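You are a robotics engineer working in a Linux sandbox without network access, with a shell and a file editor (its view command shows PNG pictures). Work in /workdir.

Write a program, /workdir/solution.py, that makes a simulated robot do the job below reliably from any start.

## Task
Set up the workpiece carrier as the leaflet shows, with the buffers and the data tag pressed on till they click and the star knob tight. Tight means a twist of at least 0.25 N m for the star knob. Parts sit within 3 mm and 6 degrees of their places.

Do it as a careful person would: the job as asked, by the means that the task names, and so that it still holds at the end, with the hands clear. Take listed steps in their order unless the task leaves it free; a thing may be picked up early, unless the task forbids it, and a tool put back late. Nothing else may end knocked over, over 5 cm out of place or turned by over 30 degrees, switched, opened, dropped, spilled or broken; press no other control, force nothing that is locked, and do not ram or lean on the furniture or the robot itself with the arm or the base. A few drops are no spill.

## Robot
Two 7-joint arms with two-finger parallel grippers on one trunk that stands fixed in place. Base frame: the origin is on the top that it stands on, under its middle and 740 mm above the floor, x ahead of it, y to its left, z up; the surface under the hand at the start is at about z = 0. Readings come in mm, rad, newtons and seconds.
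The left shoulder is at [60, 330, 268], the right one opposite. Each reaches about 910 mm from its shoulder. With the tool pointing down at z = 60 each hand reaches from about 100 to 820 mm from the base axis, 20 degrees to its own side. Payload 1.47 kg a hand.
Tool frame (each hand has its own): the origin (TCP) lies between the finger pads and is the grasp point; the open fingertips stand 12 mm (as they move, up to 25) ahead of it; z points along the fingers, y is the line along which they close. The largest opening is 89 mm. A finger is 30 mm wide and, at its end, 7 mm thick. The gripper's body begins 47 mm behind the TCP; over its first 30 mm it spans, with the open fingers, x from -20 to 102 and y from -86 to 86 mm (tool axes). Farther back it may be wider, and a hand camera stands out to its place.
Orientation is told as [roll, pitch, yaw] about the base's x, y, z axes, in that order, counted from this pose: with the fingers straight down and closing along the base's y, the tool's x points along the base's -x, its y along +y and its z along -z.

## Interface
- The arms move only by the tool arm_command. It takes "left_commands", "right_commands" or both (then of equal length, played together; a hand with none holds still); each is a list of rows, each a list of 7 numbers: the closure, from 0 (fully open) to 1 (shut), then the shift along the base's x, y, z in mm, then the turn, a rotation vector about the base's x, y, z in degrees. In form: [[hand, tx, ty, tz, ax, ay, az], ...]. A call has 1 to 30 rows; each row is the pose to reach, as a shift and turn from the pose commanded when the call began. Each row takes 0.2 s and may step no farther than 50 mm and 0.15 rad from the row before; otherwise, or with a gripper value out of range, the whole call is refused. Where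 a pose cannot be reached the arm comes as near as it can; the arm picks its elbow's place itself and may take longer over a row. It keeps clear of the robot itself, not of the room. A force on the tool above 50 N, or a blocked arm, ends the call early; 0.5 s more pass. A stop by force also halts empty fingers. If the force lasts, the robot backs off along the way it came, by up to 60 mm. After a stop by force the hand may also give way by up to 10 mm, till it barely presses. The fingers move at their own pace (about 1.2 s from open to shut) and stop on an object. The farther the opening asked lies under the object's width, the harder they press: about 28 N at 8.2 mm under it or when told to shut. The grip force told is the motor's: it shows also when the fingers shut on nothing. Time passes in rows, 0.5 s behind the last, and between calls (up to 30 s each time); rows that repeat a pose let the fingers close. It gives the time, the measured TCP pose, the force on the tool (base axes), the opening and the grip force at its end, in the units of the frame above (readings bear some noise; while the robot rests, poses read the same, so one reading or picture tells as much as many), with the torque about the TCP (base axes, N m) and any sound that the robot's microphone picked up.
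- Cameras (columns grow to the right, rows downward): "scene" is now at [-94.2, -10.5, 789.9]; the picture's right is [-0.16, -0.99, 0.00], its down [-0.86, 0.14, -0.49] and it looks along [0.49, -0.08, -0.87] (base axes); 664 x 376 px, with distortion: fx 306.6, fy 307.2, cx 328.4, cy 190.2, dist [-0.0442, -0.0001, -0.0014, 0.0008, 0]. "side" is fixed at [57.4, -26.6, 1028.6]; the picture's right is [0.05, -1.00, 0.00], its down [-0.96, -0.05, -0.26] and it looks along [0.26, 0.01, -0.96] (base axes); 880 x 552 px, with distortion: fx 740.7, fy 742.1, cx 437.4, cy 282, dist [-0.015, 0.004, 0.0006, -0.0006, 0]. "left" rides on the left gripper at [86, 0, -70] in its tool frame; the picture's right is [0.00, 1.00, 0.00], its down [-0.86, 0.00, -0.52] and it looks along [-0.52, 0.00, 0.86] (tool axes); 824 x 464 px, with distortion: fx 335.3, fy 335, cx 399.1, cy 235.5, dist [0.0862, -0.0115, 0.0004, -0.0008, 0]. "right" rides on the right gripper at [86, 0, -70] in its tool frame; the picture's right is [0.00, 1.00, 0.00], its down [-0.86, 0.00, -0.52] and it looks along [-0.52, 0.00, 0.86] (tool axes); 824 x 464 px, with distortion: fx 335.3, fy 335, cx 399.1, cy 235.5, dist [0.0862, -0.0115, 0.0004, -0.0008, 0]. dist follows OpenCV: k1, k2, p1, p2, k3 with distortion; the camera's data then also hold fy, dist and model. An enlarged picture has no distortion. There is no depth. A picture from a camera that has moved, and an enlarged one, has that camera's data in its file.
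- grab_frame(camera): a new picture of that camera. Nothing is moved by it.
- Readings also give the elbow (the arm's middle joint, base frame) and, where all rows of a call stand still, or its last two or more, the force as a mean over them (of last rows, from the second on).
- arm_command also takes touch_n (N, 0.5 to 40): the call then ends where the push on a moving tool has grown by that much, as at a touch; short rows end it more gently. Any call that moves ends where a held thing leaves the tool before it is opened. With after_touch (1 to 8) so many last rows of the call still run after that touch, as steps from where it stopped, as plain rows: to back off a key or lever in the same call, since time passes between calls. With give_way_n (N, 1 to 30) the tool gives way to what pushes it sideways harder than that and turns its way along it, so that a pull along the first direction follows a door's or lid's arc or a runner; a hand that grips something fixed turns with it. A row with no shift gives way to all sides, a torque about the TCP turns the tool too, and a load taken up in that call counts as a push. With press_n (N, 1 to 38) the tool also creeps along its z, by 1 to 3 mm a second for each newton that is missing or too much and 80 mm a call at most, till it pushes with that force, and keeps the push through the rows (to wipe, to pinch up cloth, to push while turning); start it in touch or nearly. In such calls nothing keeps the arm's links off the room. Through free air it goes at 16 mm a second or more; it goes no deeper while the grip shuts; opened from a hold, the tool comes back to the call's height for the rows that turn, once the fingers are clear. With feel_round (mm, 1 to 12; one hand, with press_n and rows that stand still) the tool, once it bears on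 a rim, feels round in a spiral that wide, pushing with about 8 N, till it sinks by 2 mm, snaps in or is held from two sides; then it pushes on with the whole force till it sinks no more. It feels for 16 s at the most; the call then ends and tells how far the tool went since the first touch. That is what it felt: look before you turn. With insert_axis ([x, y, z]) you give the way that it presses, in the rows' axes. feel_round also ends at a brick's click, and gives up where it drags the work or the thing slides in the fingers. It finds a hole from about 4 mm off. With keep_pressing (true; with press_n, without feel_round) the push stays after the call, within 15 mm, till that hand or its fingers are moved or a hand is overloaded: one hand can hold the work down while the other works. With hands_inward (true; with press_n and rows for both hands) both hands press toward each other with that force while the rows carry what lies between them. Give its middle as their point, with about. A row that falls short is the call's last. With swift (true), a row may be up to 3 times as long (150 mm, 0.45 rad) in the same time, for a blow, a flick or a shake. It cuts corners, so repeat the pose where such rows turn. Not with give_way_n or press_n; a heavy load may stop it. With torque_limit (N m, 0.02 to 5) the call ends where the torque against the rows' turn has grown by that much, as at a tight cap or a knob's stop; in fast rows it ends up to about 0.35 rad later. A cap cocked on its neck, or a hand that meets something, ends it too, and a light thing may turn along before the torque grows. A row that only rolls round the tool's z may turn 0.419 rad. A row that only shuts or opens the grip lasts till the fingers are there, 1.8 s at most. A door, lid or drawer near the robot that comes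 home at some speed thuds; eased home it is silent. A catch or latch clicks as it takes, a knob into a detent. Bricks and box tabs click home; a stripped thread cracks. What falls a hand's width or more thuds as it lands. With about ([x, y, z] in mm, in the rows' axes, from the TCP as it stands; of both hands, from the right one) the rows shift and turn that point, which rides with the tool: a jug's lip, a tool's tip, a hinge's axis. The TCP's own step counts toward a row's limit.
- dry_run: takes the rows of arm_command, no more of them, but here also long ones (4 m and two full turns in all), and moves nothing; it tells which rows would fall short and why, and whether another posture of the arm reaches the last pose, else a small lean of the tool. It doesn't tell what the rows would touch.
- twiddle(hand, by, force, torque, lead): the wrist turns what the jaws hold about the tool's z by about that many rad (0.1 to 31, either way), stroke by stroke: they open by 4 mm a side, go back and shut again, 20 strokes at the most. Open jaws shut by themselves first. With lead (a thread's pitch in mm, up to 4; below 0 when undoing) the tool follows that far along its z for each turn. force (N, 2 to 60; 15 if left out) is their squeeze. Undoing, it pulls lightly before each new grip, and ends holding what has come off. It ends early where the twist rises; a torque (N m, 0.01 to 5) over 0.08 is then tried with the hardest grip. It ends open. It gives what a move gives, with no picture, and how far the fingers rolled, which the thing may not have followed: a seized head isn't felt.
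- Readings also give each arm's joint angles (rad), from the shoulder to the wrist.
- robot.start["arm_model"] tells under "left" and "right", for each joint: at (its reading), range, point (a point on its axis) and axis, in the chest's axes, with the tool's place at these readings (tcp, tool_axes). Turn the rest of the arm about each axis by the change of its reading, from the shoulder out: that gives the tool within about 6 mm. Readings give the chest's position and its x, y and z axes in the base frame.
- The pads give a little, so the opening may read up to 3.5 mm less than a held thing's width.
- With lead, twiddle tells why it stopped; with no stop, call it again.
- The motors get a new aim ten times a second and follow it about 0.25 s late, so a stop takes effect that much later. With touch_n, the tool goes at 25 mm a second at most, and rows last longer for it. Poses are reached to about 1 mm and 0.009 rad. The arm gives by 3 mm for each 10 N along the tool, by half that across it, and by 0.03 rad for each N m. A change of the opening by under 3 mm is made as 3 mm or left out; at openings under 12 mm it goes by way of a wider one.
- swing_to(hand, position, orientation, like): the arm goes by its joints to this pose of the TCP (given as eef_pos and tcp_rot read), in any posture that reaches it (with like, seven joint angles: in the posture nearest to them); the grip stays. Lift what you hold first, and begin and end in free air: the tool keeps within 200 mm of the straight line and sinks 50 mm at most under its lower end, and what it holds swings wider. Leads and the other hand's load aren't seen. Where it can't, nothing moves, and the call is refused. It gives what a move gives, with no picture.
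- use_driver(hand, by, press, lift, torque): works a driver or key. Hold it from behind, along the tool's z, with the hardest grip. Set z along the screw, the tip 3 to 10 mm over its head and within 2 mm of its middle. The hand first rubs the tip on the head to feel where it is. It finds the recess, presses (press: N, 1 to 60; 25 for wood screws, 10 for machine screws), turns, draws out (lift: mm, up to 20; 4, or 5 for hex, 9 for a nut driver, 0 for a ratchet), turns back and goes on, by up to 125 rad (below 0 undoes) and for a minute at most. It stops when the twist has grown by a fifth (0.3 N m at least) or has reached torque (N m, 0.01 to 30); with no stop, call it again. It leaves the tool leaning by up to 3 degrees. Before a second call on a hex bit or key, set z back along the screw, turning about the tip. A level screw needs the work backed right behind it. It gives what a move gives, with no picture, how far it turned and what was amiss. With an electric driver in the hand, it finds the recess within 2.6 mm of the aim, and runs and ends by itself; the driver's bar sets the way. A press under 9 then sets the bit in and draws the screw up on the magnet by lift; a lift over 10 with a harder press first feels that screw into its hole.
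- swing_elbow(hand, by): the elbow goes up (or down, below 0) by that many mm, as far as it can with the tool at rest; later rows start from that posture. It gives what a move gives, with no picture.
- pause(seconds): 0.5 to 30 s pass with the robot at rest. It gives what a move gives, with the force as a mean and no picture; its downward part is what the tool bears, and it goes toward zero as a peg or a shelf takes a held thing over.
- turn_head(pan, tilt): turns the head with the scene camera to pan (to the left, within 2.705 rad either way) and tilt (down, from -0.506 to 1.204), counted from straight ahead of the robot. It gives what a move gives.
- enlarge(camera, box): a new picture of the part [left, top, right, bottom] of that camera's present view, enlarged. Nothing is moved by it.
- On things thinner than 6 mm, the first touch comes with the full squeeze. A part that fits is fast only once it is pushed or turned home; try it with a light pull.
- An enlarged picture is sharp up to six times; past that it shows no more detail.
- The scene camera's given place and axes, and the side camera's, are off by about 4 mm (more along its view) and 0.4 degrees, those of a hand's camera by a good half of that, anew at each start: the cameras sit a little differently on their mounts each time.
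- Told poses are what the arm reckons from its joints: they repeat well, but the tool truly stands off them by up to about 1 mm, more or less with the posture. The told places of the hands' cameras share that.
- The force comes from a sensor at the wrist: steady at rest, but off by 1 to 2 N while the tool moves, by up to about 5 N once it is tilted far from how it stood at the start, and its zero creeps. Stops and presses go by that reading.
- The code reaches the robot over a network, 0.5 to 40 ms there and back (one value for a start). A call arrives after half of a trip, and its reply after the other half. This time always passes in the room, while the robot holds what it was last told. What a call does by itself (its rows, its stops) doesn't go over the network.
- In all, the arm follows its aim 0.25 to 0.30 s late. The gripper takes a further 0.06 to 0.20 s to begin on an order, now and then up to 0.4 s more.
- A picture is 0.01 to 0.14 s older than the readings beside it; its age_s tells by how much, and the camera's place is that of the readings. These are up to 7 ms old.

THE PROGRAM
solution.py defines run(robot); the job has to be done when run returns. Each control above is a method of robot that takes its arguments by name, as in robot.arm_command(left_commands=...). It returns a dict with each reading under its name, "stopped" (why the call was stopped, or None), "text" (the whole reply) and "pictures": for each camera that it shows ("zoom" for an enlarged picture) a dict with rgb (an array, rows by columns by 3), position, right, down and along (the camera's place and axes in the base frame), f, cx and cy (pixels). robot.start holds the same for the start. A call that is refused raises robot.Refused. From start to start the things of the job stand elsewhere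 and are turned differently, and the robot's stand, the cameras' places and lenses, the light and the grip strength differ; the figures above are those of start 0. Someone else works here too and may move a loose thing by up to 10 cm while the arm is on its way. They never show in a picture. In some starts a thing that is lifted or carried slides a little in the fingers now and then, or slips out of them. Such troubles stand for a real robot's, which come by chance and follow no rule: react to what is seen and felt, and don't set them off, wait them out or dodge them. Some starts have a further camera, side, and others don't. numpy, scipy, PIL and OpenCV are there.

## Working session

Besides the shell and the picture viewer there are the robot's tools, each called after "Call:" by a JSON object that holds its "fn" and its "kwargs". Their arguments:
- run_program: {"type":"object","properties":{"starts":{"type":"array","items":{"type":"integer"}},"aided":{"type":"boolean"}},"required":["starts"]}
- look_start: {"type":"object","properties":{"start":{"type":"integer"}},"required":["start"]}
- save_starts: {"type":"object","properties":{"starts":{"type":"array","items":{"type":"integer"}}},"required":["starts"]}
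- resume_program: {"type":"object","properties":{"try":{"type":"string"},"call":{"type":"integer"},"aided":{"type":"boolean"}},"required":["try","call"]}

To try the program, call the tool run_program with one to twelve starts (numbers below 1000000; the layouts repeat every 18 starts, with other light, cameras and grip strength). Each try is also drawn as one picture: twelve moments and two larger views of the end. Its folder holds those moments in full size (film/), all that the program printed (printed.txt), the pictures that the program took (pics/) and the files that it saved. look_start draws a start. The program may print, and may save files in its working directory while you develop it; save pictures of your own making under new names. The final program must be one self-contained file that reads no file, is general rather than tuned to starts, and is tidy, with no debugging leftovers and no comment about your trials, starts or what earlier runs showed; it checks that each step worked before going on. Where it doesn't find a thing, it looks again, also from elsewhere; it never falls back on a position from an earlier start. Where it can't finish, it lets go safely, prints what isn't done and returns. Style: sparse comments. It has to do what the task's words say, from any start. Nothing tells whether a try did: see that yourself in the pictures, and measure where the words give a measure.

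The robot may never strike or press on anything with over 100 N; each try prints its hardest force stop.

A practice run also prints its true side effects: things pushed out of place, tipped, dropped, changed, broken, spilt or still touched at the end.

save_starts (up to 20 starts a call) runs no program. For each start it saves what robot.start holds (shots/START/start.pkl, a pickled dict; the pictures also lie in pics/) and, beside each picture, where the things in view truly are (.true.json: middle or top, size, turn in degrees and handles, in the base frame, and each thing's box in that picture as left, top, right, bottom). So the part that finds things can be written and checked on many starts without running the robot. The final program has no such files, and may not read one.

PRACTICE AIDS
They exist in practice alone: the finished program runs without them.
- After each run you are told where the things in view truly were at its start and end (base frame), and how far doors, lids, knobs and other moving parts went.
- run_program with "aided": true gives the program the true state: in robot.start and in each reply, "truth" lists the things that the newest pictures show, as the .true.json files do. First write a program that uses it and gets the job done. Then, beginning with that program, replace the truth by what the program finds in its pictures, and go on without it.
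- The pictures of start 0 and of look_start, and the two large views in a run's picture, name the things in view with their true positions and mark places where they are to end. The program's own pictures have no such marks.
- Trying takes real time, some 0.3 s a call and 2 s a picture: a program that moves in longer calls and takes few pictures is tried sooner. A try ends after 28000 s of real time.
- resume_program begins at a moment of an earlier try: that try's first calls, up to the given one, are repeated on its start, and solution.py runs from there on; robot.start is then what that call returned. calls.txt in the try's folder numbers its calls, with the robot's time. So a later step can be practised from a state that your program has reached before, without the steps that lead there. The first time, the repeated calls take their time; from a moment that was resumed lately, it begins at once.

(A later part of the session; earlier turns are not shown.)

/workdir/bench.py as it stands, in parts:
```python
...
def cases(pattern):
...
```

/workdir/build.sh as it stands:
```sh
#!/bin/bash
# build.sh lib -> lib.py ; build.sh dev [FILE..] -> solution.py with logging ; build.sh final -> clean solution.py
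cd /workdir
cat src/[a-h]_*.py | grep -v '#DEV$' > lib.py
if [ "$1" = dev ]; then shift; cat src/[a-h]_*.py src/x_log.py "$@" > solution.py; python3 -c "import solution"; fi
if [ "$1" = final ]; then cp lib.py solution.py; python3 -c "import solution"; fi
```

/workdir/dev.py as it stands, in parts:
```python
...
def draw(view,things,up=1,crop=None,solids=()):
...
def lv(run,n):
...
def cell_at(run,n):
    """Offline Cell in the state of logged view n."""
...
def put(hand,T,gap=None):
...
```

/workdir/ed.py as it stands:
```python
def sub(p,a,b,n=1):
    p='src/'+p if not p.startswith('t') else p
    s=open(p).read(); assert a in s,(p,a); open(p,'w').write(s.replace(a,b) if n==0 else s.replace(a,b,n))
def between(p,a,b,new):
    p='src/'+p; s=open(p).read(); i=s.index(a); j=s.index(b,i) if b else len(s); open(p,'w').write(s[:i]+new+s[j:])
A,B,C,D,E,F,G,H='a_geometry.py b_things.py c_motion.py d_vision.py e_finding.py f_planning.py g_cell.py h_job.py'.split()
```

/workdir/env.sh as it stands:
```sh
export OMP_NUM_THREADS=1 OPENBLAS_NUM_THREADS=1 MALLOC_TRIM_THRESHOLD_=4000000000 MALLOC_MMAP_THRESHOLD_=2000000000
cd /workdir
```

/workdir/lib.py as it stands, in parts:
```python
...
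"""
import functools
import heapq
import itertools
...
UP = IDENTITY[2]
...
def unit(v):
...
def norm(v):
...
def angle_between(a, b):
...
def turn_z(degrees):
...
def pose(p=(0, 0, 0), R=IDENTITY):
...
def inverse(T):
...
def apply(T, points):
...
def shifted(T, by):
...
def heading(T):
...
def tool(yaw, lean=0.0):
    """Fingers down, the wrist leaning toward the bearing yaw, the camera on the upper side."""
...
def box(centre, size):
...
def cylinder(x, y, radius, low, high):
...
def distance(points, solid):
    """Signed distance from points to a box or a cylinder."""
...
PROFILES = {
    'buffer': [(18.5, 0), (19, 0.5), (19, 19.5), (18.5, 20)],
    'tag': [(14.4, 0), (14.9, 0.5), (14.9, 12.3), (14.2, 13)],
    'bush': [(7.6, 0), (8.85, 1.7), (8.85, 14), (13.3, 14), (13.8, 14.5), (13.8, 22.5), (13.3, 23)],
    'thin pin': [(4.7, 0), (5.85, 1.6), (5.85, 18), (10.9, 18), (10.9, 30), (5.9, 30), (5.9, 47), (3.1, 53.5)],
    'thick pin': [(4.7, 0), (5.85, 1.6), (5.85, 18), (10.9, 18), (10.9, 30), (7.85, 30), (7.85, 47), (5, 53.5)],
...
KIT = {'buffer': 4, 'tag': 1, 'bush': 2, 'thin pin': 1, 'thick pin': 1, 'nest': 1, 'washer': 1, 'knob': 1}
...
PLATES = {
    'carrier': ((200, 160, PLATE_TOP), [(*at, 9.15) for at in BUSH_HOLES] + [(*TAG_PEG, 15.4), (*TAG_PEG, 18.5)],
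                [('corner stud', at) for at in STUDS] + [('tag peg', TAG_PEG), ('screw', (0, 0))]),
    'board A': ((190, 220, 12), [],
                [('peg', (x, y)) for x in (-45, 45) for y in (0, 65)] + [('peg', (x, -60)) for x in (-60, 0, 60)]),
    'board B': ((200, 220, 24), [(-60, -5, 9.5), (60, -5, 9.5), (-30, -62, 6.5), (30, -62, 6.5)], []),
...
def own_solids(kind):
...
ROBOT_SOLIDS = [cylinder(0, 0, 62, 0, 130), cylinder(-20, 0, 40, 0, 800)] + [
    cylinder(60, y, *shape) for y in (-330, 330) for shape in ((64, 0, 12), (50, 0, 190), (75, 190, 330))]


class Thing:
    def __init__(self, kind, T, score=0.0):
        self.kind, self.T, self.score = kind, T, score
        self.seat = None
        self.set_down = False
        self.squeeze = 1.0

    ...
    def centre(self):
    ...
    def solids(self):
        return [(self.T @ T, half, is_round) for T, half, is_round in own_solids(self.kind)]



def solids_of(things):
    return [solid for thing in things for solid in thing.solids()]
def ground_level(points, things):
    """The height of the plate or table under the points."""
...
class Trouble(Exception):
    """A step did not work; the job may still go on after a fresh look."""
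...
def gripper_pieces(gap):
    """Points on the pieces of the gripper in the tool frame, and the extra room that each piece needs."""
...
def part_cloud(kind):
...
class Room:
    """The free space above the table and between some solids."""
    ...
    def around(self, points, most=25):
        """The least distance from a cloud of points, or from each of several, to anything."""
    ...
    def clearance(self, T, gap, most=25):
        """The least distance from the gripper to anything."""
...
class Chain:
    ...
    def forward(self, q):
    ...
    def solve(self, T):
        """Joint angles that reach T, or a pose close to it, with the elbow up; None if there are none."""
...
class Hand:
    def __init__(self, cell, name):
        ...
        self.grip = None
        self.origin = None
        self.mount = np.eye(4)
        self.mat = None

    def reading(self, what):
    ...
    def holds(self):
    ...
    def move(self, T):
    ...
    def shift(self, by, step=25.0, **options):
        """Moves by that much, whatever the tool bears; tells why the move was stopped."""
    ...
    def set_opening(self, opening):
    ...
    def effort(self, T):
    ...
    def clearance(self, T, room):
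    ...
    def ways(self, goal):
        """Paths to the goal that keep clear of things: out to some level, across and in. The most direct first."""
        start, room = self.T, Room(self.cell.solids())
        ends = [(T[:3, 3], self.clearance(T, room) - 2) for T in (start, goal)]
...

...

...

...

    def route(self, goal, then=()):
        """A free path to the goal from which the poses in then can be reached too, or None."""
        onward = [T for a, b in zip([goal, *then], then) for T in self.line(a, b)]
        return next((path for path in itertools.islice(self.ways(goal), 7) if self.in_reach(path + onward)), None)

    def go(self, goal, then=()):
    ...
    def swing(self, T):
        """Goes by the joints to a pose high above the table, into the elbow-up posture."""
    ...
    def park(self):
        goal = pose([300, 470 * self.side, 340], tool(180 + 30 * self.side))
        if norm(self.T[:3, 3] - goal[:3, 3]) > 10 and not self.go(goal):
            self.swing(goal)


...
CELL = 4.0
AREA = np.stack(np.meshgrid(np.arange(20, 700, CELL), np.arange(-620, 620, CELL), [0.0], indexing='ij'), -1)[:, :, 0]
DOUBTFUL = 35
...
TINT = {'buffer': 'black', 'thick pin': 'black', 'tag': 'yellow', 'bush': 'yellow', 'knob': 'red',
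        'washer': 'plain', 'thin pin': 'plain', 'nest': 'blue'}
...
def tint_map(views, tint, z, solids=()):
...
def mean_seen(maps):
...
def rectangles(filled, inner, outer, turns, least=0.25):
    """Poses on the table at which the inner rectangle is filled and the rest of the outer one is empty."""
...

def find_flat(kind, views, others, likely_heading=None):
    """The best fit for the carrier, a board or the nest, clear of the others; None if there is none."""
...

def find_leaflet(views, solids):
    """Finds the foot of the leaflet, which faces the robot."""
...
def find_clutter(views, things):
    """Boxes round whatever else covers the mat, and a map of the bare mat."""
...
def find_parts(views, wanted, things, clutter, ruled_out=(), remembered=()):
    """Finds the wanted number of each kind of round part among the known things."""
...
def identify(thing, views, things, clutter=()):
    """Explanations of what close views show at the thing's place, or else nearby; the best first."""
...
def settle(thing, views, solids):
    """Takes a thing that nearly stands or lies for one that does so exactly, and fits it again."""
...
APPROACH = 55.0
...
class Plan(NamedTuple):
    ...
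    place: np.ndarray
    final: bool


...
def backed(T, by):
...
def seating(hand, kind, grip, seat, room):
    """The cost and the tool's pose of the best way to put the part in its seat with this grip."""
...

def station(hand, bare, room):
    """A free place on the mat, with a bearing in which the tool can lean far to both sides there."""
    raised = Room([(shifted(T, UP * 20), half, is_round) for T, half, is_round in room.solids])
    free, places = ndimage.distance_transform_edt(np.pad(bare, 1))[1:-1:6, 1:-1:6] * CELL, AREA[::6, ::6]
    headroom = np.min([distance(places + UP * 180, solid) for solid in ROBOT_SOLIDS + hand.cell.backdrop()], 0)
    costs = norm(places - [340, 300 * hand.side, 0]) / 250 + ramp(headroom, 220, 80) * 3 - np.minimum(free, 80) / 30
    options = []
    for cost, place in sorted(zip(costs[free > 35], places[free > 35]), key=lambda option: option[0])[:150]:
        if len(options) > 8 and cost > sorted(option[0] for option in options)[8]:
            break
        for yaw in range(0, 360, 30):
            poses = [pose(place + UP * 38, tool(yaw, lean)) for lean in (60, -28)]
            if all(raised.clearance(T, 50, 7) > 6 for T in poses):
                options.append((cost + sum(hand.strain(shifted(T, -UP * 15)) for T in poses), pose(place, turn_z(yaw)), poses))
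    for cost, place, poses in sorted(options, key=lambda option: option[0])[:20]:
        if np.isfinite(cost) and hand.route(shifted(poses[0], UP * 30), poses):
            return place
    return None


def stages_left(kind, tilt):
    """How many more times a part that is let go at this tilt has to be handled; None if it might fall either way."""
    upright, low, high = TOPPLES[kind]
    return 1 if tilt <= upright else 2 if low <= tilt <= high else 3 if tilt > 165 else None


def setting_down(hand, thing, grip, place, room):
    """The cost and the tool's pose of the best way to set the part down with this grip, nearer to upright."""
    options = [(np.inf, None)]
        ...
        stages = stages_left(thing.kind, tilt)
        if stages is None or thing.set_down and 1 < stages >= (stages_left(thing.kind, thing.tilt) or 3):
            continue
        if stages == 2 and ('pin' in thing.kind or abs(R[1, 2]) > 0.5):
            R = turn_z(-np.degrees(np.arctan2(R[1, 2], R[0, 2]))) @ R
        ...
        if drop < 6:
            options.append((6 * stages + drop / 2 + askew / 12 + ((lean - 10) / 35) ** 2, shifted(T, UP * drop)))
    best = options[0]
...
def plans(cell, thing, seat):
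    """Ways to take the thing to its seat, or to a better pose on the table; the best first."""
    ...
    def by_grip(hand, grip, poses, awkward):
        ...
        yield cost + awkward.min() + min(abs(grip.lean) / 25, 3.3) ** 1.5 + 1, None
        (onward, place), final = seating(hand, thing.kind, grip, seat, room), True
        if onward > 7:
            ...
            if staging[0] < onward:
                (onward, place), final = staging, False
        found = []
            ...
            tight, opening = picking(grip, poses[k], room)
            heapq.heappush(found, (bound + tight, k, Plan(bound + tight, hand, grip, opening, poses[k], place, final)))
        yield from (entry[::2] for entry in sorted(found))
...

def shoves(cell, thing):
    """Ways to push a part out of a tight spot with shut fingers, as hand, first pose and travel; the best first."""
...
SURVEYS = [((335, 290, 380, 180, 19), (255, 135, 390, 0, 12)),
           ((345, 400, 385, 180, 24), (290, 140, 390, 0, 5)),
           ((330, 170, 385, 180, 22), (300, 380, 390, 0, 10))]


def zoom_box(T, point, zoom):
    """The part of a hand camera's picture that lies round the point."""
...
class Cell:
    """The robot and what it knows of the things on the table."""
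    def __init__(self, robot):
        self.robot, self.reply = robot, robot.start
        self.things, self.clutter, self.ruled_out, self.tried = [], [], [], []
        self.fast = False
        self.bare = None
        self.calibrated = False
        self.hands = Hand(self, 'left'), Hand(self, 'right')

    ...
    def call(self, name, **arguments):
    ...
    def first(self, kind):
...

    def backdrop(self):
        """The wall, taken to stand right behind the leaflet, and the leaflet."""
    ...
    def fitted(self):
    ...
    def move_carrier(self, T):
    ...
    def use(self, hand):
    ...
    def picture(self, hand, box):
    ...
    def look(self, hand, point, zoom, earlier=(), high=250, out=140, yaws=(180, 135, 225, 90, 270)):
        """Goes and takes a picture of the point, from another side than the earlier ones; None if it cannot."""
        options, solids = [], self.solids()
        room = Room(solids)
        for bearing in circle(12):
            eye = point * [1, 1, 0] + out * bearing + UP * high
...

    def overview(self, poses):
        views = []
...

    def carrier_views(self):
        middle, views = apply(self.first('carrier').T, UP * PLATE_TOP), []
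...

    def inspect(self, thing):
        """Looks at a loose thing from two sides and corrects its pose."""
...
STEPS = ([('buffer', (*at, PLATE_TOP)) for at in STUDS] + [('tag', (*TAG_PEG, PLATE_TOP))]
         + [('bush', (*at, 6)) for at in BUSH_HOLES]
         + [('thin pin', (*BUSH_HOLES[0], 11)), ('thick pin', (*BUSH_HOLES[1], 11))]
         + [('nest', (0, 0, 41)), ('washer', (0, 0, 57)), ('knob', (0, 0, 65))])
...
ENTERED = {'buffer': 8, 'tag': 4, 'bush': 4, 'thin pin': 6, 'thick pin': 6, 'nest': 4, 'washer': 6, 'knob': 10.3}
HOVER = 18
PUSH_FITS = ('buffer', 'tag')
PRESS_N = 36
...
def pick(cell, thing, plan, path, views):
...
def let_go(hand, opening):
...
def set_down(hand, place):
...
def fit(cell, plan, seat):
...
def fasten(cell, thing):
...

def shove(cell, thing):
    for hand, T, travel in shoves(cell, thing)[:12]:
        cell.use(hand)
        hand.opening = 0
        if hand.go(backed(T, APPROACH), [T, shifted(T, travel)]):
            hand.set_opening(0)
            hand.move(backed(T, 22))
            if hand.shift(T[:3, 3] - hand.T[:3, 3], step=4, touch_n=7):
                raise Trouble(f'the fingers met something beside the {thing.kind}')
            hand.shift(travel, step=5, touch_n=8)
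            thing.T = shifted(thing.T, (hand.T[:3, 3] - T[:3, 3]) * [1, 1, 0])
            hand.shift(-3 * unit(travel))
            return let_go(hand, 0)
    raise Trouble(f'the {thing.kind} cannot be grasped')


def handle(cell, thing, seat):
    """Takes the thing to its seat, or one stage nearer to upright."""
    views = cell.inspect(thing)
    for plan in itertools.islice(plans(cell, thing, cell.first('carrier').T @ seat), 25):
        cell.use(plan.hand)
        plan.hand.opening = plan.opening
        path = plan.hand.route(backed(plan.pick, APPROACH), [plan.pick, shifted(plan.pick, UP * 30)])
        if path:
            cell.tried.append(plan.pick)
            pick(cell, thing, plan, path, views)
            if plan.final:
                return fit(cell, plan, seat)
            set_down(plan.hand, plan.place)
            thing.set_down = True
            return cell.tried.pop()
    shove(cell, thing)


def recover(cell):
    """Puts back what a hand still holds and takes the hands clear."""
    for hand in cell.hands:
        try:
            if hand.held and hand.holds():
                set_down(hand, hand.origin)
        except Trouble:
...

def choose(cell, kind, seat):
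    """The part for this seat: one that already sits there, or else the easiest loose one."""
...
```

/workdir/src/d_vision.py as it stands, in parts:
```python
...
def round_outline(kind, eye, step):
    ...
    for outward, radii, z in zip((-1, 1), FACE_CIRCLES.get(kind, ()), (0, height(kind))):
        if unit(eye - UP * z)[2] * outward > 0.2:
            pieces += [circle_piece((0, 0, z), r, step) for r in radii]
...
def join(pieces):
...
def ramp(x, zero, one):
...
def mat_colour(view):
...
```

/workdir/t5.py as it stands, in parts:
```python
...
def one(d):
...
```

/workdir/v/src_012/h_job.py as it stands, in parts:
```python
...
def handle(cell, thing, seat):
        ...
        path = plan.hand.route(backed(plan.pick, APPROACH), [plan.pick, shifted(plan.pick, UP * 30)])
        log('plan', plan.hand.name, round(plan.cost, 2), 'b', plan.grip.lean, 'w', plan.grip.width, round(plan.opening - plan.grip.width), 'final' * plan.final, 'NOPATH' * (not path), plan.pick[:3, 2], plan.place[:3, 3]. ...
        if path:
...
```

```bash
cd /workdir && . ./env.sh && grep -h -E "washer|thinpin" v/b1_?.txt | sort | awk '{printf "%s %s %s t%s s%s m%s | ", substr($1,10),$2,substr($4,1,4),$5,$6,$7}'; cat > t16.py <<'EOF'
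from dev import *
ims=[]
for run,n,k in (('012_start47',40,'tag'),('011_start46',19,'buffer')):
    vs=[lv(run,n),lv(run,n+1)]
    c=[x for x in __import__('bench').cases('runs/'+run) if x[3]==n][0][2]
    w=min((t for t in vs[0].things if t.kind==k),key=lambda t:norm(t.centre-c)); others=[t for t in vs[0].things if t is not w]
    o=identify(w,vs,others); print([(round(x.tilt),round(x.score)) for x in o])
    ims.append(np.hstack([cv2.resize(draw(v,[o[0]],2,(o[0].centre,35)),(500,500)) for v in vs]))
cv2.imwrite('v/a.png',np.vstack(ims))
EOF
timeout 100 python3 t16.py
```

```text
40 60 thin t90 s112 m21 | 40 67 thin t90 s97 m14 | 40 74 thin t90 s100 m15 | 40 81 thin t90 s99 m10 | 44 53 thin t0 s51 m17 | 44 74 wash t45 s94 m104 | 51 57 thin t90 s96 m11 | 51 72 wash t41 s66 m74 | 36 59 thin t0 s73 m44 | 36 77 wash t1 s53 m100 | 36 87 wash t77 s21 m10 | 36 93 wash t61 s18 m5 | 39 57 thin t0 s83 m50 | 45 61 thin t90 s88 m17 | 45 64 thin t90 s78 m10 | 45 66 thin t90 s82 m20 | 45 68 thin t90 s81 m12 | 45 83 wash t1 s76 m113 | 47 63 thin t0 s82 m49 | 47 78 wash t43 s94 m111 | 49 61 thin t91 s106 m26 | 49 64 thin t90 s98 m15 | 49 66 thin t90 s89 m18 | 49 68 thin t90 s97 m17 | 49 70 thin t91 s97 m15 | 49 72 thin t90 s102 m20 | 49 74 thin t90 s107 m19 | 49 76 thin t90 s93 m16 | 49 78 thin t90 s85 m16 | 49 80 thin t91 s86 m13 | 49 82 thin t90 s88 m13 | 49 84 thin t91 s82 m11 | 58 63 thin t89 s83 m34 | 58 66 thin t91 s79 m12 | 58 83 wash t43 s85 m108 | 64 58 thin t0 s65 m24 | 64 73 wash t21 s93 m75 | 68 117 wash t23 s96 m82 | 68 99 thin t0 s71 m42 | [(90, 82), (90, 82), (90, 81), (90, 81), (90, 81), (103, 6), (96, -10), (176, -25), (154, -40), (154, -40)]
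[(27, 117), (27, 115), (154, 115), (153, 102), (153, 99), (153, 99), (3, -6), (93, -12), (89, -16), (93, -16), (176, -20)]
```

View /workdir/v/a.png

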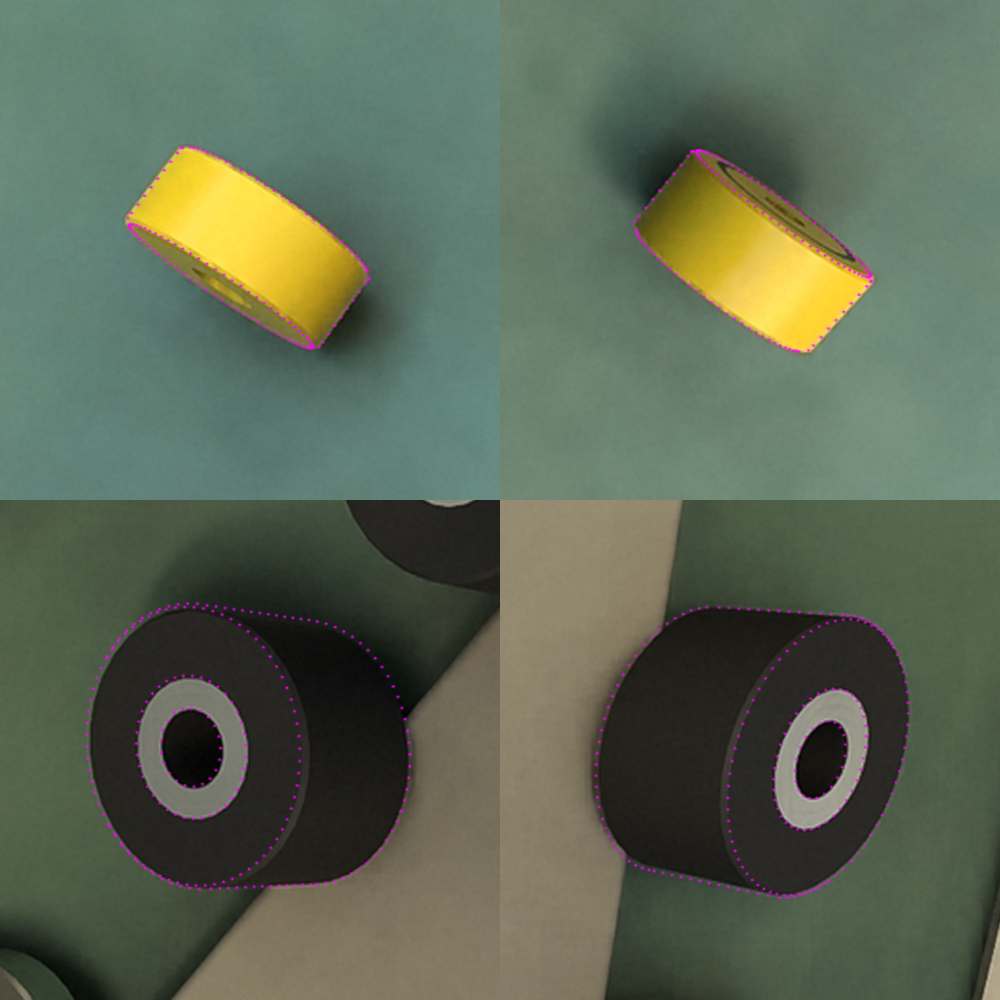

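```bash
cd /workdir && . ./env.sh && python3 - <<'EOF'
from ed import *
sub(D,"if unit(eye - UP * z)[2] * outward > 0.2:","if unit(eye - UP * z)[2] * outward > 0.12:")
# ---- things
sub(B,"""    cylinder(60, y, *shape) for y in (-330, 330) for shape in ((64, 0, 12), (50, 0, 190), (75, 190, 330))]
""","""    cylinder(60, y, *shape) for y in (-330, 330) for shape in ((64, 0, 12), (50, 0, 190), (75, 190, 330))]
# The robot lets no hand come closer to the arms' columns than this.
KEEP_OFF = [cylinder(60, y, 77, 0, 330) for y in (-330, 330)]
""")
sub(B,"""        self.seat = None
        self.set_down = False
""","""        self.seat = None
        self.stations = []
""")
sub(B,"""own_solids(self.kind)]



def solids_of""","""own_solids(self.kind)]


def solids_of""")
# ---- motion
sub(C,"start, room = self.T, Room(self.cell.solids())","start, room = self.T, self.cell.room()")
sub(C,"""    def route(self, goal, then=()):
        \"\"\"A free path to the goal from which the poses in then can be reached too, or None.\"\"\"
""","""    def raise_elbow(self):
        q = self.chain.solve(self.T)
        if q is not None and self.raised_at != self.T.round(1).tolist():
            elbow, best = (self.chain.forward(angles)[1][3] for angles in (self.reading('joint angles'), q))
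            if norm(best - elbow) > 90 and best[2] > elbow[2] + 10:
                with contextlib.suppress(Trouble):
                    self.cell.call('swing_elbow', hand=self.name, by=float(best[2] - elbow[2]))
                log('elbow', self.name, elbow.round(), best.round(), self.chain.forward(self.reading('joint angles'))[1][3].round()) #DEV
                self.raised_at = self.T.round(1).tolist()

    def route(self, goal, then=()):
        \"\"\"A free path to the goal from which the poses in then can be reached too, or None.\"\"\"
        self.raise_elbow()
""")
sub(C,"""        self.origin = None
""","""        self.origin = None
        self.raised_at = None
""")
sub(A,"import functools\n","import contextlib\nimport functools\n")
sub(C,"""        if norm(self.T[:3, 3] - goal[:3, 3]) > 10 and not self.go(goal):
            self.swing(goal)
""","""        if norm(self.T[:3, 3] - goal[:3, 3]) > 10:
            if not self.go(goal):
                self.swing(goal)
            self.raise_elbow()
""")
# ---- finding
between(E,"def find_flat(","def find_leaflet","""def rate_flat(thing, views, solids, riders):
    solids = solids + solids_of(Thing(rider.kind, thing.T @ rider.seat) for rider in riders)
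    refine(thing, views, (14, 9, 6, 4), UPRIGHT if thing.kind == 'nest' else FLAT, solids)
    share, length = np.transpose([edge_support(refine(Thing(thing.kind, thing.T), [view], (4, 2.5, 1.5), FLAT, solids), [view], solids)
                                  for view in views])
    thing.score = share @ length / (length.sum() + 5)
    return thing


def find_flat(kind, views, others, known=None, riders=()):
    \"\"\"The best fit for the carrier, a board or the nest, clear of the others; None if there is none.\"\"\"
    length, width, top = PLATES[kind][0]
    solids, options = solids_of(others), []
    likely = -90 if 'board' in kind else heading(known.T) if known and kind == 'carrier' else None
    if known:
        thing = rate_flat(Thing(kind, known.T), views, solids, riders)
        options.append((thing.score + 0.12, thing) if thing.score > 0.3 else (0.4, Thing(kind, known.T)))
    for level in (0, 30) if kind == 'nest' else (0,):
        places = rectangles(mean_seen(tint_map(views, TINT.get(kind, 'covered'), top + level)),
                            box((0, 0, 0), (length, width, 0)), box((0, 0, 0), (length + 30, width + 30, 0)), range(0, 180, 4))
        places = [T for T in places if kind == 'nest' or all(norm(T[:2, 3] - t.T[:2, 3]) > 120 for t in others if t.kind != 'nest')]
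        for T, turn in itertools.product(places[:4], range(0, 360, 90 if 'board' in kind else 180)):
            thing = rate_flat(Thing(kind, shifted(T, UP * level) @ pose(R=turn_z(turn))), views, solids, riders)
            askew = 0 if likely is None else 1 - np.cos(np.radians(heading(thing.T) - likely))
            if thing.score > 0.25:
                options.append((thing.score - 0.15 * askew, thing))
    return max(options, key=lambda option: option[0], default=(0, None))[1]


""")
# ---- cell
sub(G,"""        self.bare = None
        self.calibrated = False
""","""        self.bare = None
        self.rounds = itertools.cycle(SURVEYS)
""")
sub(G,"""    def backdrop(self):""","""    def room(self, but=None):
        return Room(KEEP_OFF + self.solids(but))

    def backdrop(self):""")
sub(G,"""        options, solids = [], self.solids()
        room = Room(solids)
""","""        options, solids, room = [], self.solids(), self.room()
""")
between(G,"    def overview(","    def carrier_views",'''    def overview(self):
        views = []
        for hand, poses in zip(self.hands, [next(self.rounds)] * 2):
            own = []
            if self.things:
                self.use(hand)
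            for x, y, z, yaw, lean in poses:
                T = pose([x, y * hand.side, z], tool(yaw, lean))
                if not (self.things or own) or not hand.go(T):
                    hand.swing(T)
                hand.raise_elbow()
                own.append(self.picture(hand, [100, 0, 700, 338]))
            if hand.mat is None:
                hand.mat = np.mean([mat_colour(view) for view in own], 0)
            views += own
            hand.park()
        return views

    def map_table(self):
        """Finds the flat things, the leaflet and the clutter, and calibrates the cameras on them."""
        views = []
        for _ in SURVEYS:
            views += self.overview()
            flats = []
            for kind in ('nest', *PLATE_KINDS):
                flats += filter(None, [find_flat(kind, views, flats)])
            plates, leaflet = [thing for thing in flats if thing.kind != 'nest'], find_leaflet(views, solids_of(flats))
            if leaflet and sum(plate.score > 0.36 for plate in plates) == 3:
                break
        if len(plates) < 3 or not leaflet:
            raise Trouble('the carrier, a board or the leaflet is not in sight')
        self.things = flats + leaflet
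        calibrate(views + self.carrier_views(), plates, (8, 6, 4, 3, 2, 1.5, 1))
        self.clutter, self.bare = find_clutter(views, self.things)
        return views

    def survey(self):
        """Looks over the whole table for everything that is not yet fitted."""
        if self.bare is None:
            self.things = []
            views = self.map_table()
        else:
            views = self.overview()
            for kind in ('nest', *PLATE_KINDS):
                known, flats = self.first(kind), [t for t in self.things if t.kind in PLATES and t.kind != kind and t.seat is None]
                if known not in self.fitted():
                    found = find_flat(kind, views, flats, known, self.fitted() * (kind == 'carrier'))
                    self.things = [thing for thing in [*self.things, found] if thing and thing is not known]
        remembered = [thing for thing in self.things if thing.kind in PROFILES and thing.seat is None]
        self.things = [thing for thing in self.things if thing not in remembered]
        for thing in self.things:
            if thing.kind in PLATES and thing.seat is None and thing.score > 0.3:
                refine(thing, views, (5, 3, 2, 1.5), UPRIGHT if thing.kind == 'nest' else FLAT, self.solids(but=thing))
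        self.move_carrier(self.first('carrier').T)
        for thing in remembered:
            thing.score = min(thing.score, 22)
        wanted = {kind: count - sum(thing.kind == kind for thing in self.fitted()) for kind, count in KIT.items()}
        self.things += find_parts(views, wanted, self.things, self.clutter, self.ruled_out, remembered)

''')
between(G,"    def inspect(",None,'''    def further_view(self, thing, views):
        for hand in sorted(self.hands, key=lambda hand: -hand.side * thing.centre[1]):
            self.use(hand)
            view = self.look(hand, thing.centre, 1.4 if thing.kind == 'nest' else 2.6, views)
            if view:
                return [view]
        return []

    def inspect(self, thing):
        """Looks at a loose thing from side after side, till its pose is beyond doubt, and corrects it."""
        views, others = self.further_view(thing, []), self.others(but=thing)
        for _ in range(3):
            views += self.further_view(thing, views)
            best, *rest = identify(thing, views, others, self.clutter)
            log('inspect', thing.kind, thing.centre, [v.n for v in views], [(o.kind, round(o.tilt), round(o.score)) for o in [best, *rest[:3]]], best.centre) #DEV
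            if best.kind != thing.kind or best.score < 15:
                break
            rivals = [other for other in rest if other.kind != best.kind or angle_between(other.axis, best.axis) > 25
                      or other.kind == 'nest' and other.T[:3, 0] @ best.T[:3, 0] < 0]
            moved, thing.T = norm(best.centre - thing.centre), best.T
            if moved < 25 and best.score > max([DOUBTFUL] + [rival.score + 9 for rival in rivals]):
                break
        if best.kind != thing.kind or best.score < 28:
            self.things.remove(thing)
            self.ruled_out.append(thing)
            raise Trouble(f'the {thing.kind} is not where it was seen')
        thing.T, thing.score = settle(best, views, solids_of(others)).T, best.score
        log_views('inspect', views, [thing], thing.centre) #DEV
        return views
''')
sub(G,"""def zoom_box(""","""PLATE_KINDS = ('carrier', 'board B', 'board A')


def zoom_box(""")
sub(G,"""0, 10))]


PLATE_KINDS""","""0, 10))]
PLATE_KINDS""")
EOF
grep -n "Room(" src/[a-h]*.py | cut -c1-170; grep -h -c "left the tool" runs/01[012]*/log.txt | tr '\n' ' '; grep -h TROUBLE runs/01[12]*/log.txt | cut -c8- | sort | uniq -c | sort -rn
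```

```text
src/c_motion.py:202:        if Room(self.cell.backdrop()).around(self.chain.forward(q)[1][3:6], 70) < 60:
src/exp4.py:7:    room = Room(ROBOT_SOLIDS)
src/f_planning.py:103:    raised = Room([(shifted(T, UP * 20), half, is_round) for T, half, is_round in room.solids])
src/f_planning.py:176:    room = Room(cell.solids(but=thing))
src/f_planning.py:214:    room, points, options = Room(cell.solids(but=thing)), apply(thing.T, part_cloud(thing.kind)), []
src/g_cell.py:64:        return Room(KEEP_OFF + self.solids(but))
src/h_job.py:190:    room = Room(cell.solids(but=thing))
1 0 0 0 0 0 0 0 0 0 0 0 0 0 1 0 0 2       4 TROUBLE there is no way to carry the thin pin
      4 TROUBLE the thick pin cannot be grasped
      3 TROUBLE the washer is not where it was seen
      3 TROUBLE the left hand fell short
      3 TROUBLE the knob is not where it was seen
      3 TROUBLE right hand stopped in row 5 (right hand): the force on the tool passed its limit at 50 N (the readings are from after the stop); the commanded pose is now the measured one
      2 TROUBLE the right hand fell short
      2 TROUBLE the bush is not where it was seen
      2 TROUBLE the buffer is not between the fingers
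      2 TROUBLE no bush is in sight
      1 TROUBLE the fingers met something beside the buffer
      1 TROUBLE the bush did not come along
      1 TROUBLE the buffer has moved
      1 TROUBLE swing_to was refused: it found no way there; nothing moved
      1 TROUBLE right hand stopped in row 8 (right hand): the force on the tool passed its limit at 51 N (the readings are from after the stop); the commanded pose is now the measured one
      1 TROUBLE right hand stopped in row 8 (right hand): the force on the tool passed its limit at 50 N (the readings are from after the stop); the commanded pose is now the measured one
      1 TROUBLE right hand stopped in row 6 (right hand): the arm was blocked (hand on something outside); the commanded pose is now the measured one
      1 TROUBLE right hand stopped in row 5 (right hand): the held thing left the tool; the commanded pose is now the measured one
      1 TROUBLE right hand stopped in row 3 (right hand): the arm was blocked (hand on something outside); the commanded pose is now the measured one
      1 TROUBLE right hand stopped in row 14 (right hand): the held thing left the tool; the commanded pose is now the measured one
      1 TROUBLE no washer is in sight
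      1 TROUBLE left hand stopped in row 21 (left hand): the force on the tool passed its limit at 63 N (the readings are from after the stop); the commanded pose is now the measured one
      1 TROUBLE left hand stopped in row 19 (left hand): the force on the tool passed its limit at 74 N (the readings are from after the stop); the commanded pose is now the measured one
      1 TROUBLE left hand stopped in row 19 (left hand): the force on the tool passed its limit at 57 N (the readings are from after the stop); the commanded pose is now the measured one
      1 TROUBLE left hand stopped in row 11 (left hand): the held thing left the tool; the commanded pose is now the measured one
```

```bash
cd /workdir && . ./env.sh && python3 - <<'EOF'
from ed import *
sub(B,"""        self.stations = []
""","")
sub(G,"self.things, self.clutter, self.ruled_out, self.tried = [], [], [], []","self.things, self.clutter, self.ruled_out, self.tried, self.stations = [], [], [], [], []")
between(F,"def station(","def stages_left",'''def station(hand, bare, room):
    """A free place on the mat, with a bearing in which the tool can lean far to both sides there."""
    raised = Room([(shifted(T, UP * 20), half, is_round) for T, half, is_round in room.solids])
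    free, places = ndimage.distance_transform_edt(np.pad(bare, 1))[1:-1:6, 1:-1:6] * CELL, AREA[::6, ::6]
    headroom = np.min([distance(places + UP * 180, solid) for solid in ROBOT_SOLIDS + hand.cell.backdrop()], 0)
    costs = norm(places - [340, 300 * hand.side, 0]) / 250 + ramp(headroom, 220, 80) * 3 - np.minimum(free, 80) / 30

    def roomy(place, yaw, lean):
        return all(raised.clearance(backed(pose(place + UP * 38, tool(yaw, lean)), by), 50, 7) > 6 for by in (90, 45, 0))

    options = []
    for cost, place in sorted(zip(costs[free > 35], places[free > 35]), key=lambda option: option[0])[:150]:
        if len(options) > 8 and cost > sorted(option[0] for option in options)[8]:
            break
        for yaw in range(0, 360, 30):
            if roomy(place, yaw, 60) and roomy(place, yaw, -28):
                poses = [pose(place + UP * 38, tool(yaw, lean)) for lean in (60, -28)]
                cramped = sum(not roomy(place, yaw + turn, 60) for turn in (-20, 20))
                used = sum(norm(place - T[:3, 3]) < 80 and turn_z(yaw)[:, 0] @ T[:3, 0] > 0.7 for T in hand.cell.stations[:-1])
                strain = sum(hand.strain(shifted(T, -UP * 15)) for T in poses)
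                options.append((cost + 0.5 * cramped + 2 * used + strain, pose(place, turn_z(yaw)), poses))
    for cost, place, poses in sorted(options, key=lambda option: option[0])[:20]:
        if np.isfinite(cost) and hand.route(shifted(poses[0], UP * 30), poses):
            return place
    return None


''')
sub(F,"""        if stages is None or thing.set_down and 1 < stages >= (stages_left(thing.kind, thing.tilt) or 3):
            continue
""","""        if stages is None:
            continue
        idle = len(hand.cell.stations) * (1 < stages >= (stages_left(thing.kind, thing.tilt) or 3))
""")
sub(F,"6 * stages + drop / 2","6 * stages + 10 * idle + drop / 2")
sub(F,"""    room = Room(cell.solids(but=thing))
    stations""","""    room = cell.room(but=thing)
    stations""")
between(F,"def shoves(",None,'''def touching(thing, R, spot, toward, gap):
    """The pose in which the shut fingers, going toward the spot, have come within that gap of the thing."""
    fingers = np.vstack([piece for piece, _ in gripper_pieces(0)[:2]]) @ R.T
    toe = fingers[fingers[:, 2] < fingers[:, 2].min() + 2].mean(0)
    places = spot - toe - np.arange(60, 0, -1.0)[:, None] * toward
    return pose(places[np.argmax(Room(thing.solids()).around(fingers + places[:, None], 4) < gap)], R)


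def shoves(cell, thing):
    """Ways to get a part out of a tight spot with shut fingers, behind it or on its top; the best first."""
    room, points, options = cell.room(but=thing), apply(thing.T, part_cloud(thing.kind)) + UP * 3, []
    leanings = [(0, 0), *itertools.product(range(0, 360, 30), (20, 35, 50))]
    for bearing, length in itertools.product(range(0, 360, 10), (50, 100)):
        way = turn_z(bearing)[:, 0]
        rear = (points[points @ way < (points @ way).min() + 3].mean(0) - thing.centre) * [1, 1, 0]
        if (angle_between(-rear, way) > 20
                or any(room.around(points + way * by) < min(room.around(points), 0) for by in range(10, length + 30, 10))):
            continue
        space = sum(room.around(thing.centre[None] + way * length + UP * z, z) / z for z in (30, 130))
        rolls = thing.tilt > 45 and abs(thing.axis @ way) < 0.9
        for on_top, (yaw, lean), spin in itertools.product((False, True)[:2 - rolls], leanings, range(0, 360, 90)):
            R = tool(bearing + yaw, lean) @ turn_z(spin)
            askew = np.abs(way @ R[:, :2]).min() + abs(np.cross(UP, way) @ R[:, 2])
            options.append((lean / 30 + (3 if on_top else 2 * askew) - 8 * space, R, way * length, max(norm(rear) - 10, 0), on_top))
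    for _, R, travel, inset, on_top in sorted(options, key=lambda option: option[0])[:3000]:
        spot, way = thing.centre * [1, 1, 0] + UP * 5, unit(travel)
        T = touching(thing, R, spot - way * inset, -UP, 0) if on_top else touching(thing, R, spot, way, 3.5)
        poses = [backed(T, by) for by in (0, 20, APPROACH)] + [shifted(T, way * by) for by in range(20, 1 + round(norm(travel)), 20)]
        if all(room.clearance(each, 0, 2) > 1 for each in poses):
            yield from ((hand, T, travel, on_top) for hand in sorted(cell.hands, key=lambda hand: hand.effort(T)) if hand.strain(T) < 3)
''')
between(H,"def shove(",None,'''def shove(cell, thing):
    for hand, T, travel, on_top in itertools.islice(shoves(cell, thing), 40):
        cell.use(hand)
        hand.opening = 0
        log('shove', hand.name, T[:3, 3], T[:3, 2], travel, on_top) #DEV
        if hand.go(backed(T, APPROACH), [T, shifted(T, travel)]):
            hand.set_opening(0)
            hand.move(backed(T, 22))
            if hand.shift(T[:3, 3] - hand.T[:3, 3], step=3, touch_n=5) and norm(T[:3, 3] - hand.T[:3, 3]) > 3:
                raise Trouble(f'the fingers met something beside the {thing.kind}')
            hand.shift(travel, step=4, **(dict(press_n=5, insert_axis=[0, 0, -1]) if on_top else dict(touch_n=8)))
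            log('  shoved', hand.T[:3, 3] - T[:3, 3], cell.reply['stopped']) #DEV
            thing.T = shifted(thing.T, (hand.T[:3, 3] - T[:3, 3]) * [1, 1, 0])
            hand.shift(UP * 15 if on_top else -3 * unit(travel))
            return let_go(hand, 0)
    raise Trouble(f'the {thing.kind} cannot be grasped')


def handle(cell, thing, seat):
    """Takes the thing to its seat, or one stage nearer to upright."""
    views, home = cell.inspect(thing), cell.first('carrier').T @ seat
    offset = inverse(home) @ thing.T
    if (thing.tilt < 8 and norm(offset[:2, 3]) < 3.5 and (thing.kind != 'nest' or offset[0, 0] > 0.99)
            and offset[2, 3] < (ENTERED[thing.kind] + 1 if thing.kind in FASTENED else 2.5)):
        thing.seat = seat
        return
    for plan in itertools.islice(plans(cell, thing, home), 40):
        cell.use(plan.hand)
        plan.hand.opening = plan.opening
        path = plan.hand.route(backed(plan.pick, APPROACH), [plan.pick, shifted(plan.pick, UP * 30)])
        log('plan', plan.hand.name, round(plan.cost, 2), 'b', plan.grip.lean, 'w', plan.grip.width, round(plan.opening - plan.grip.width), 'final' * plan.final, 'NOPATH' * (not path), plan.pick[:3, 2], plan.place[:3, 3].round(), plan.place[:3, 2]) #DEV
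        if path:
            cell.tried.append(plan.pick)
            pick(cell, thing, plan, path, views)
            if plan.station is None:
                return fit(cell, plan, seat)
            set_down(plan.hand, plan.place)
            cell.stations.append(plan.station)
            return cell.tried.pop()
    shove(cell, thing)


def recover(cell):
    """Puts back what a hand still holds and takes the hands clear."""
    for hand in cell.hands:
        try:
            if hand.held and hand.holds():
                set_down(hand, hand.origin)
        except Trouble:
            if hand.holds():
                hand.shift(-UP * 140, step=5, touch_n=4)
        if hand.held or hand.T[2, 3] < 110:
            let_go(hand, hand.gap + 10)


def choose(cell, kind, home):
    """The part for this seat: one that is already there, or else the easiest loose one."""
    loose = [thing for thing in cell.things if thing.kind == kind and thing.seat is None]
    if not loose:
        cell.ruled_out = []
        raise Trouble(f'no {kind} is in sight')
    return min(loose, key=lambda thing: (norm((thing.centre - home[:3, 3])[:2]) > 25, thing.score < 25, thing.tilt // 10, -thing.score))


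def do_step(cell, kind, seat):
    cell.fast, cell.tried, cell.ruled_out, cell.stations = False, [], [], []
    thing, troubles, stale = None, 0, cell.bare is None
    for _ in range(30):
        try:
            if stale:
                cell.survey()
                log_things(cell) #DEV
                stale = False
            if thing is None or thing.seat is None:
                thing = choose(cell, kind, cell.first('carrier').T @ seat)
                handle(cell, thing, seat)
            if thing.seat is not None and kind in FASTENED and not cell.fast:
                fasten(cell, thing)
                if not cell.fast:
                    raise Trouble(f'the {kind} is not fast yet')
            if thing.seat is not None:
                return True
        except Trouble as trouble:
            print(f'{trouble}; looking again')
            log('TROUBLE', trouble) #DEV
            recover(cell)
            if thing and thing.seat is None:
                presume_fallen(cell, thing, seat)
            troubles, stale = troubles + 1, True
            if troubles > 9:
                break
    return False


def run(robot):
    cell = Cell(robot)
    log_start(cell) #DEV
    for hand in cell.hands:
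        with contextlib.suppress(Trouble):
            hand.move(pose([min(hand.T[0, 3], 400), hand.T[1, 3], 380], hand.T[:3, :3]))
    for number, (kind, at) in enumerate(STEPS):
        log('=== step', number, kind); log_step(cell, number) #DEV
        if not do_step(cell, kind, pose(at)):
            print('not done:', ', '.join(kind for kind, _ in STEPS[number:]))
            break
    for hand in cell.hands:
        with contextlib.suppress(Trouble):
            hand.park()
''')
sub(H,"""def choose(""",'''def presume_fallen(cell, thing, seat):
    """Takes a part that was last known in the air to have come straight down."""
    home = cell.first('carrier').T @ seat
    if norm((thing.centre - home[:3, 3])[:2]) < 6 and thing.tilt < 10:
        thing.T = home
    elif thing.centre[2] > 60:
        thing.T = shifted(thing.T, UP * (ground_level(thing.centre, cell.others(but=thing)) + 12 - thing.centre[2]))


def choose(''')
sub(H,"PUSH_FITS = ('buffer', 'tag')","FASTENED = ('buffer', 'tag', 'knob')")
sub(H,"    room = Room(cell.solids(but=thing))\n","    room = cell.room(but=thing)\n")
sub(H,"'final' * plan.final","'final' * (plan.station is None)")
sub(F,"    final: bool\n","    station: np.ndarray\n")
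sub(F,"(onward, place), final = seating(hand, thing.kind, grip, seat, room), True","(onward, place), via = seating(hand, thing.kind, grip, seat, room), None")
sub(F,"(onward, place), final = staging, False","(onward, place), via = staging, stations(hand)")
sub(F,"poses[k], place, final)))","poses[k], place, via)))")
EOF
./build.sh lib; cat t5.py t10.py; cat > t20.py <<'EOF'
from dev import *
c=cell_at('012_start39',64); t=c.first('thick pin'); print(t.centre,t.axis)
for h in c.hands: put(h,pose([300,470*h.side,340],tool(180+30*h.side)),40)
t0=time.time()
for h,T,tr,top in itertools.islice(shoves(c,t),14): print(round(time.time()-t0,1),h.name,T[:3,3],T[:3,2],T[:3,0],tr,top,round(h.effort(T),1),round(c.room(t).clearance(T,0),1))
EOF
timeout 300 python3 t20.py
```

```text
from dev import *
from multiprocessing import Pool
class R:
    start=pickle.load(open('shots/0/start.pkl','rb'))
    class Refused(Exception): pass
    def dry_run(s,**k): return {'text':'ok'}
def one(d):
    hands,views,flats,parts=full(d); cell=Cell(R()); cell.things=flats+parts; cell.reply=dict(cell.reply)
    for h in cell.hands:
        cell.reply[h.name+'_eef_pos']=[300,200*h.side,200]; cell.reply[h.name+'_tcp_rot']=[0,0,np.pi]; cell.reply[h.name+'_joint angles']=[0]*7
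    cell.clutter,cell.bare=find_clutter(views[:4],flats); C=cell.first('carrier').T; out=d[-2:]
    for kind,at in STEPS:
        t=min([t for t in cell.things if t.kind==kind and t.seat is None],key=lambda t:t.tilt); settle(t,[],[]); line=''; t0=time.time(); odd=False
        for k in range(5):
            p=next(plans(cell,t,C@pose(at)),None)
            if p is None: line+=' t%d NONE'%t.tilt; odd=True; break
            line+=' t%d>[%s c%.1f w%.0f+%d b%d lean%d %s]'%(t.tilt,p.hand.name[0],p.cost,p.grip.width,p.opening-p.grip.width,p.grip.lean,angle_between(p.pick[:3,2],-UP)*np.sign(p.pick[2,0]),'seat' if p.final else '%d,%d az%d ln%d'%(*p.place[:2,3],np.degrees(np.arctan2(p.place[1,0],p.place[0,0]))+180,angle_between(p.place[:3,2],-UP)*np.sign(p.place[2,0])))
            odd|=p.cost>12 or not p.final
            if p.final: break
            t.T=p.place@inverse(p.grip.T); a=t.axis*([1,1,0] if stages_left(kind,t.tilt)==2 else UP); line+='(t%d)'%t.tilt; t.set_down=True; t.T=pose(t.T[:3,3],turn_onto(t.axis,a)@t.T[:3,:3]); t.T[2,3]-=apply(t.T,part_cloud(kind))[:,2].min()
        t.seat=pose(at); t.T=C@t.seat
        if odd or time.time()-t0>8: out+='\n   %s %.0fs%s'%(kind,time.time()-t0,line)
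    print(out,flush=True)
if __name__=='__main__': Pool(2,maxtasksperchild=1).map(one,[d for d in DIRS if len(sys.argv)<2 or d[-2:] in sys.argv[1:]],1)
from t5 import *
def mk(key):
    d=[d for d in DIRS if d[-2:]==key][0]
    hands,views,flats,parts=full(d); cell=Cell(R()); cell.things=flats+parts; cell.reply=dict(cell.reply)
    for h in cell.hands:
        cell.reply[h.name+'_eef_pos']=[300,200*h.side,200]; cell.reply[h.name+'_tcp_rot']=[0,0,np.pi]; cell.reply[h.name+'_joint angles']=[0]*7
    cell.clutter,cell.bare=find_clutter(views[:4],flats); return cell
if __name__=='__main__':
  ims=[]
  for key in ('24','19','11','21'):
    cell=mk(key); ims.append(cv2.cvtColor(np.uint8(cell.bare[::-1,::-1]*255),cv2.COLOR_GRAY2BGR))
  mont(ims,2,'v/a.png',2)
  t=cell.first('thick pin'); settle(t,[],[]); room=Room(cell.solids(but=t))
  for g in grips('thick pin'):
    P=picks(t,g,room)
    for T in P:
        pk=picking(None,g,T,room)
        if g.width>50: print(g.width,g.lean,g.T[:3,3],T[:3,2],T[:3,0],pk,[round(h.effort(T),1) for h in cell.hands], [round(room.around(apply(T,p))-m,1) for p,m in gripper_pieces(round(g.width+5))])
[ 153.54 -283.69   12.05] [ 0.27  0.96 -0.01]
7.3 right [ 163.83 -302.41   43.43] [-0.54  0.2  -0.82] [0.34 0.94 0.  ] [-17.36  98.48   0.  ] True 3.2 1.6
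7.3 left [ 163.83 -302.41   43.43] [-0.54  0.2  -0.82] [0.34 0.94 0.  ] [-17.36  98.48   0.  ] True 3.7 1.6
7.5 left [ 164.19 -298.31   46.43] [-0.56 -0.1  -0.82] [-0.17  0.98  0.  ] [-17.36  98.48   0.  ] True 2.3 2.5
7.5 right [ 164.19 -298.31   46.43] [-0.56 -0.1  -0.82] [-0.17  0.98  0.  ] [-17.36  98.48   0.  ] True 2.8 2.5
7.5 left [ 164.19 -298.31   46.43] [-0.56 -0.1  -0.82] [ 0.17 -0.98  0.  ] [-17.36  98.48   0.  ] True 1.8 2.5
7.5 right [ 164.19 -298.31   46.43] [-0.56 -0.1  -0.82] [ 0.17 -0.98  0.  ] [-17.36  98.48   0.  ] True 2.8 2.5
8.7 left [ 161.49 -299.9    46.43] [-0.57 -0.   -0.82] [-0.  1.  0.] [  0. 100.   0.] True 2.2 4.0
8.7 right [ 161.49 -299.9    46.43] [-0.57 -0.   -0.82] [-0.  1.  0.] [  0. 100.   0.] True 2.9 4.0
8.7 left [ 161.49 -299.9    46.43] [-0.57 -0.   -0.82] [-0. -1.  0.] [  0. 100.   0.] True 1.8 4.0
8.7 right [ 161.49 -299.9    46.43] [-0.57 -0.   -0.82] [-0. -1.  0.] [  0. 100.   0.] True 3.0 4.0
8.8 right [ 160.43 -295.93   46.43] [-0.5  -0.29 -0.82] [-0.5   0.87  0.  ] [  0. 100.   0.] True 2.9 1.3
8.8 left [ 160.43 -295.93   46.43] [-0.5  -0.29 -0.82] [-0.5   0.87  0.  ] [  0. 100.   0.] True 3.2 1.3
8.8 left [ 160.43 -295.93   46.43] [-0.5  -0.29 -0.82] [ 0.5  -0.87  0.  ] [  0. 100.   0.] True 1.7 1.3
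8.8 right [ 160.43 -295.93   46.43] [-0.5  -0.29 -0.82] [ 0.5  -0.87  0.  ] [  0. 100.   0.] True 2.9 1.3
```

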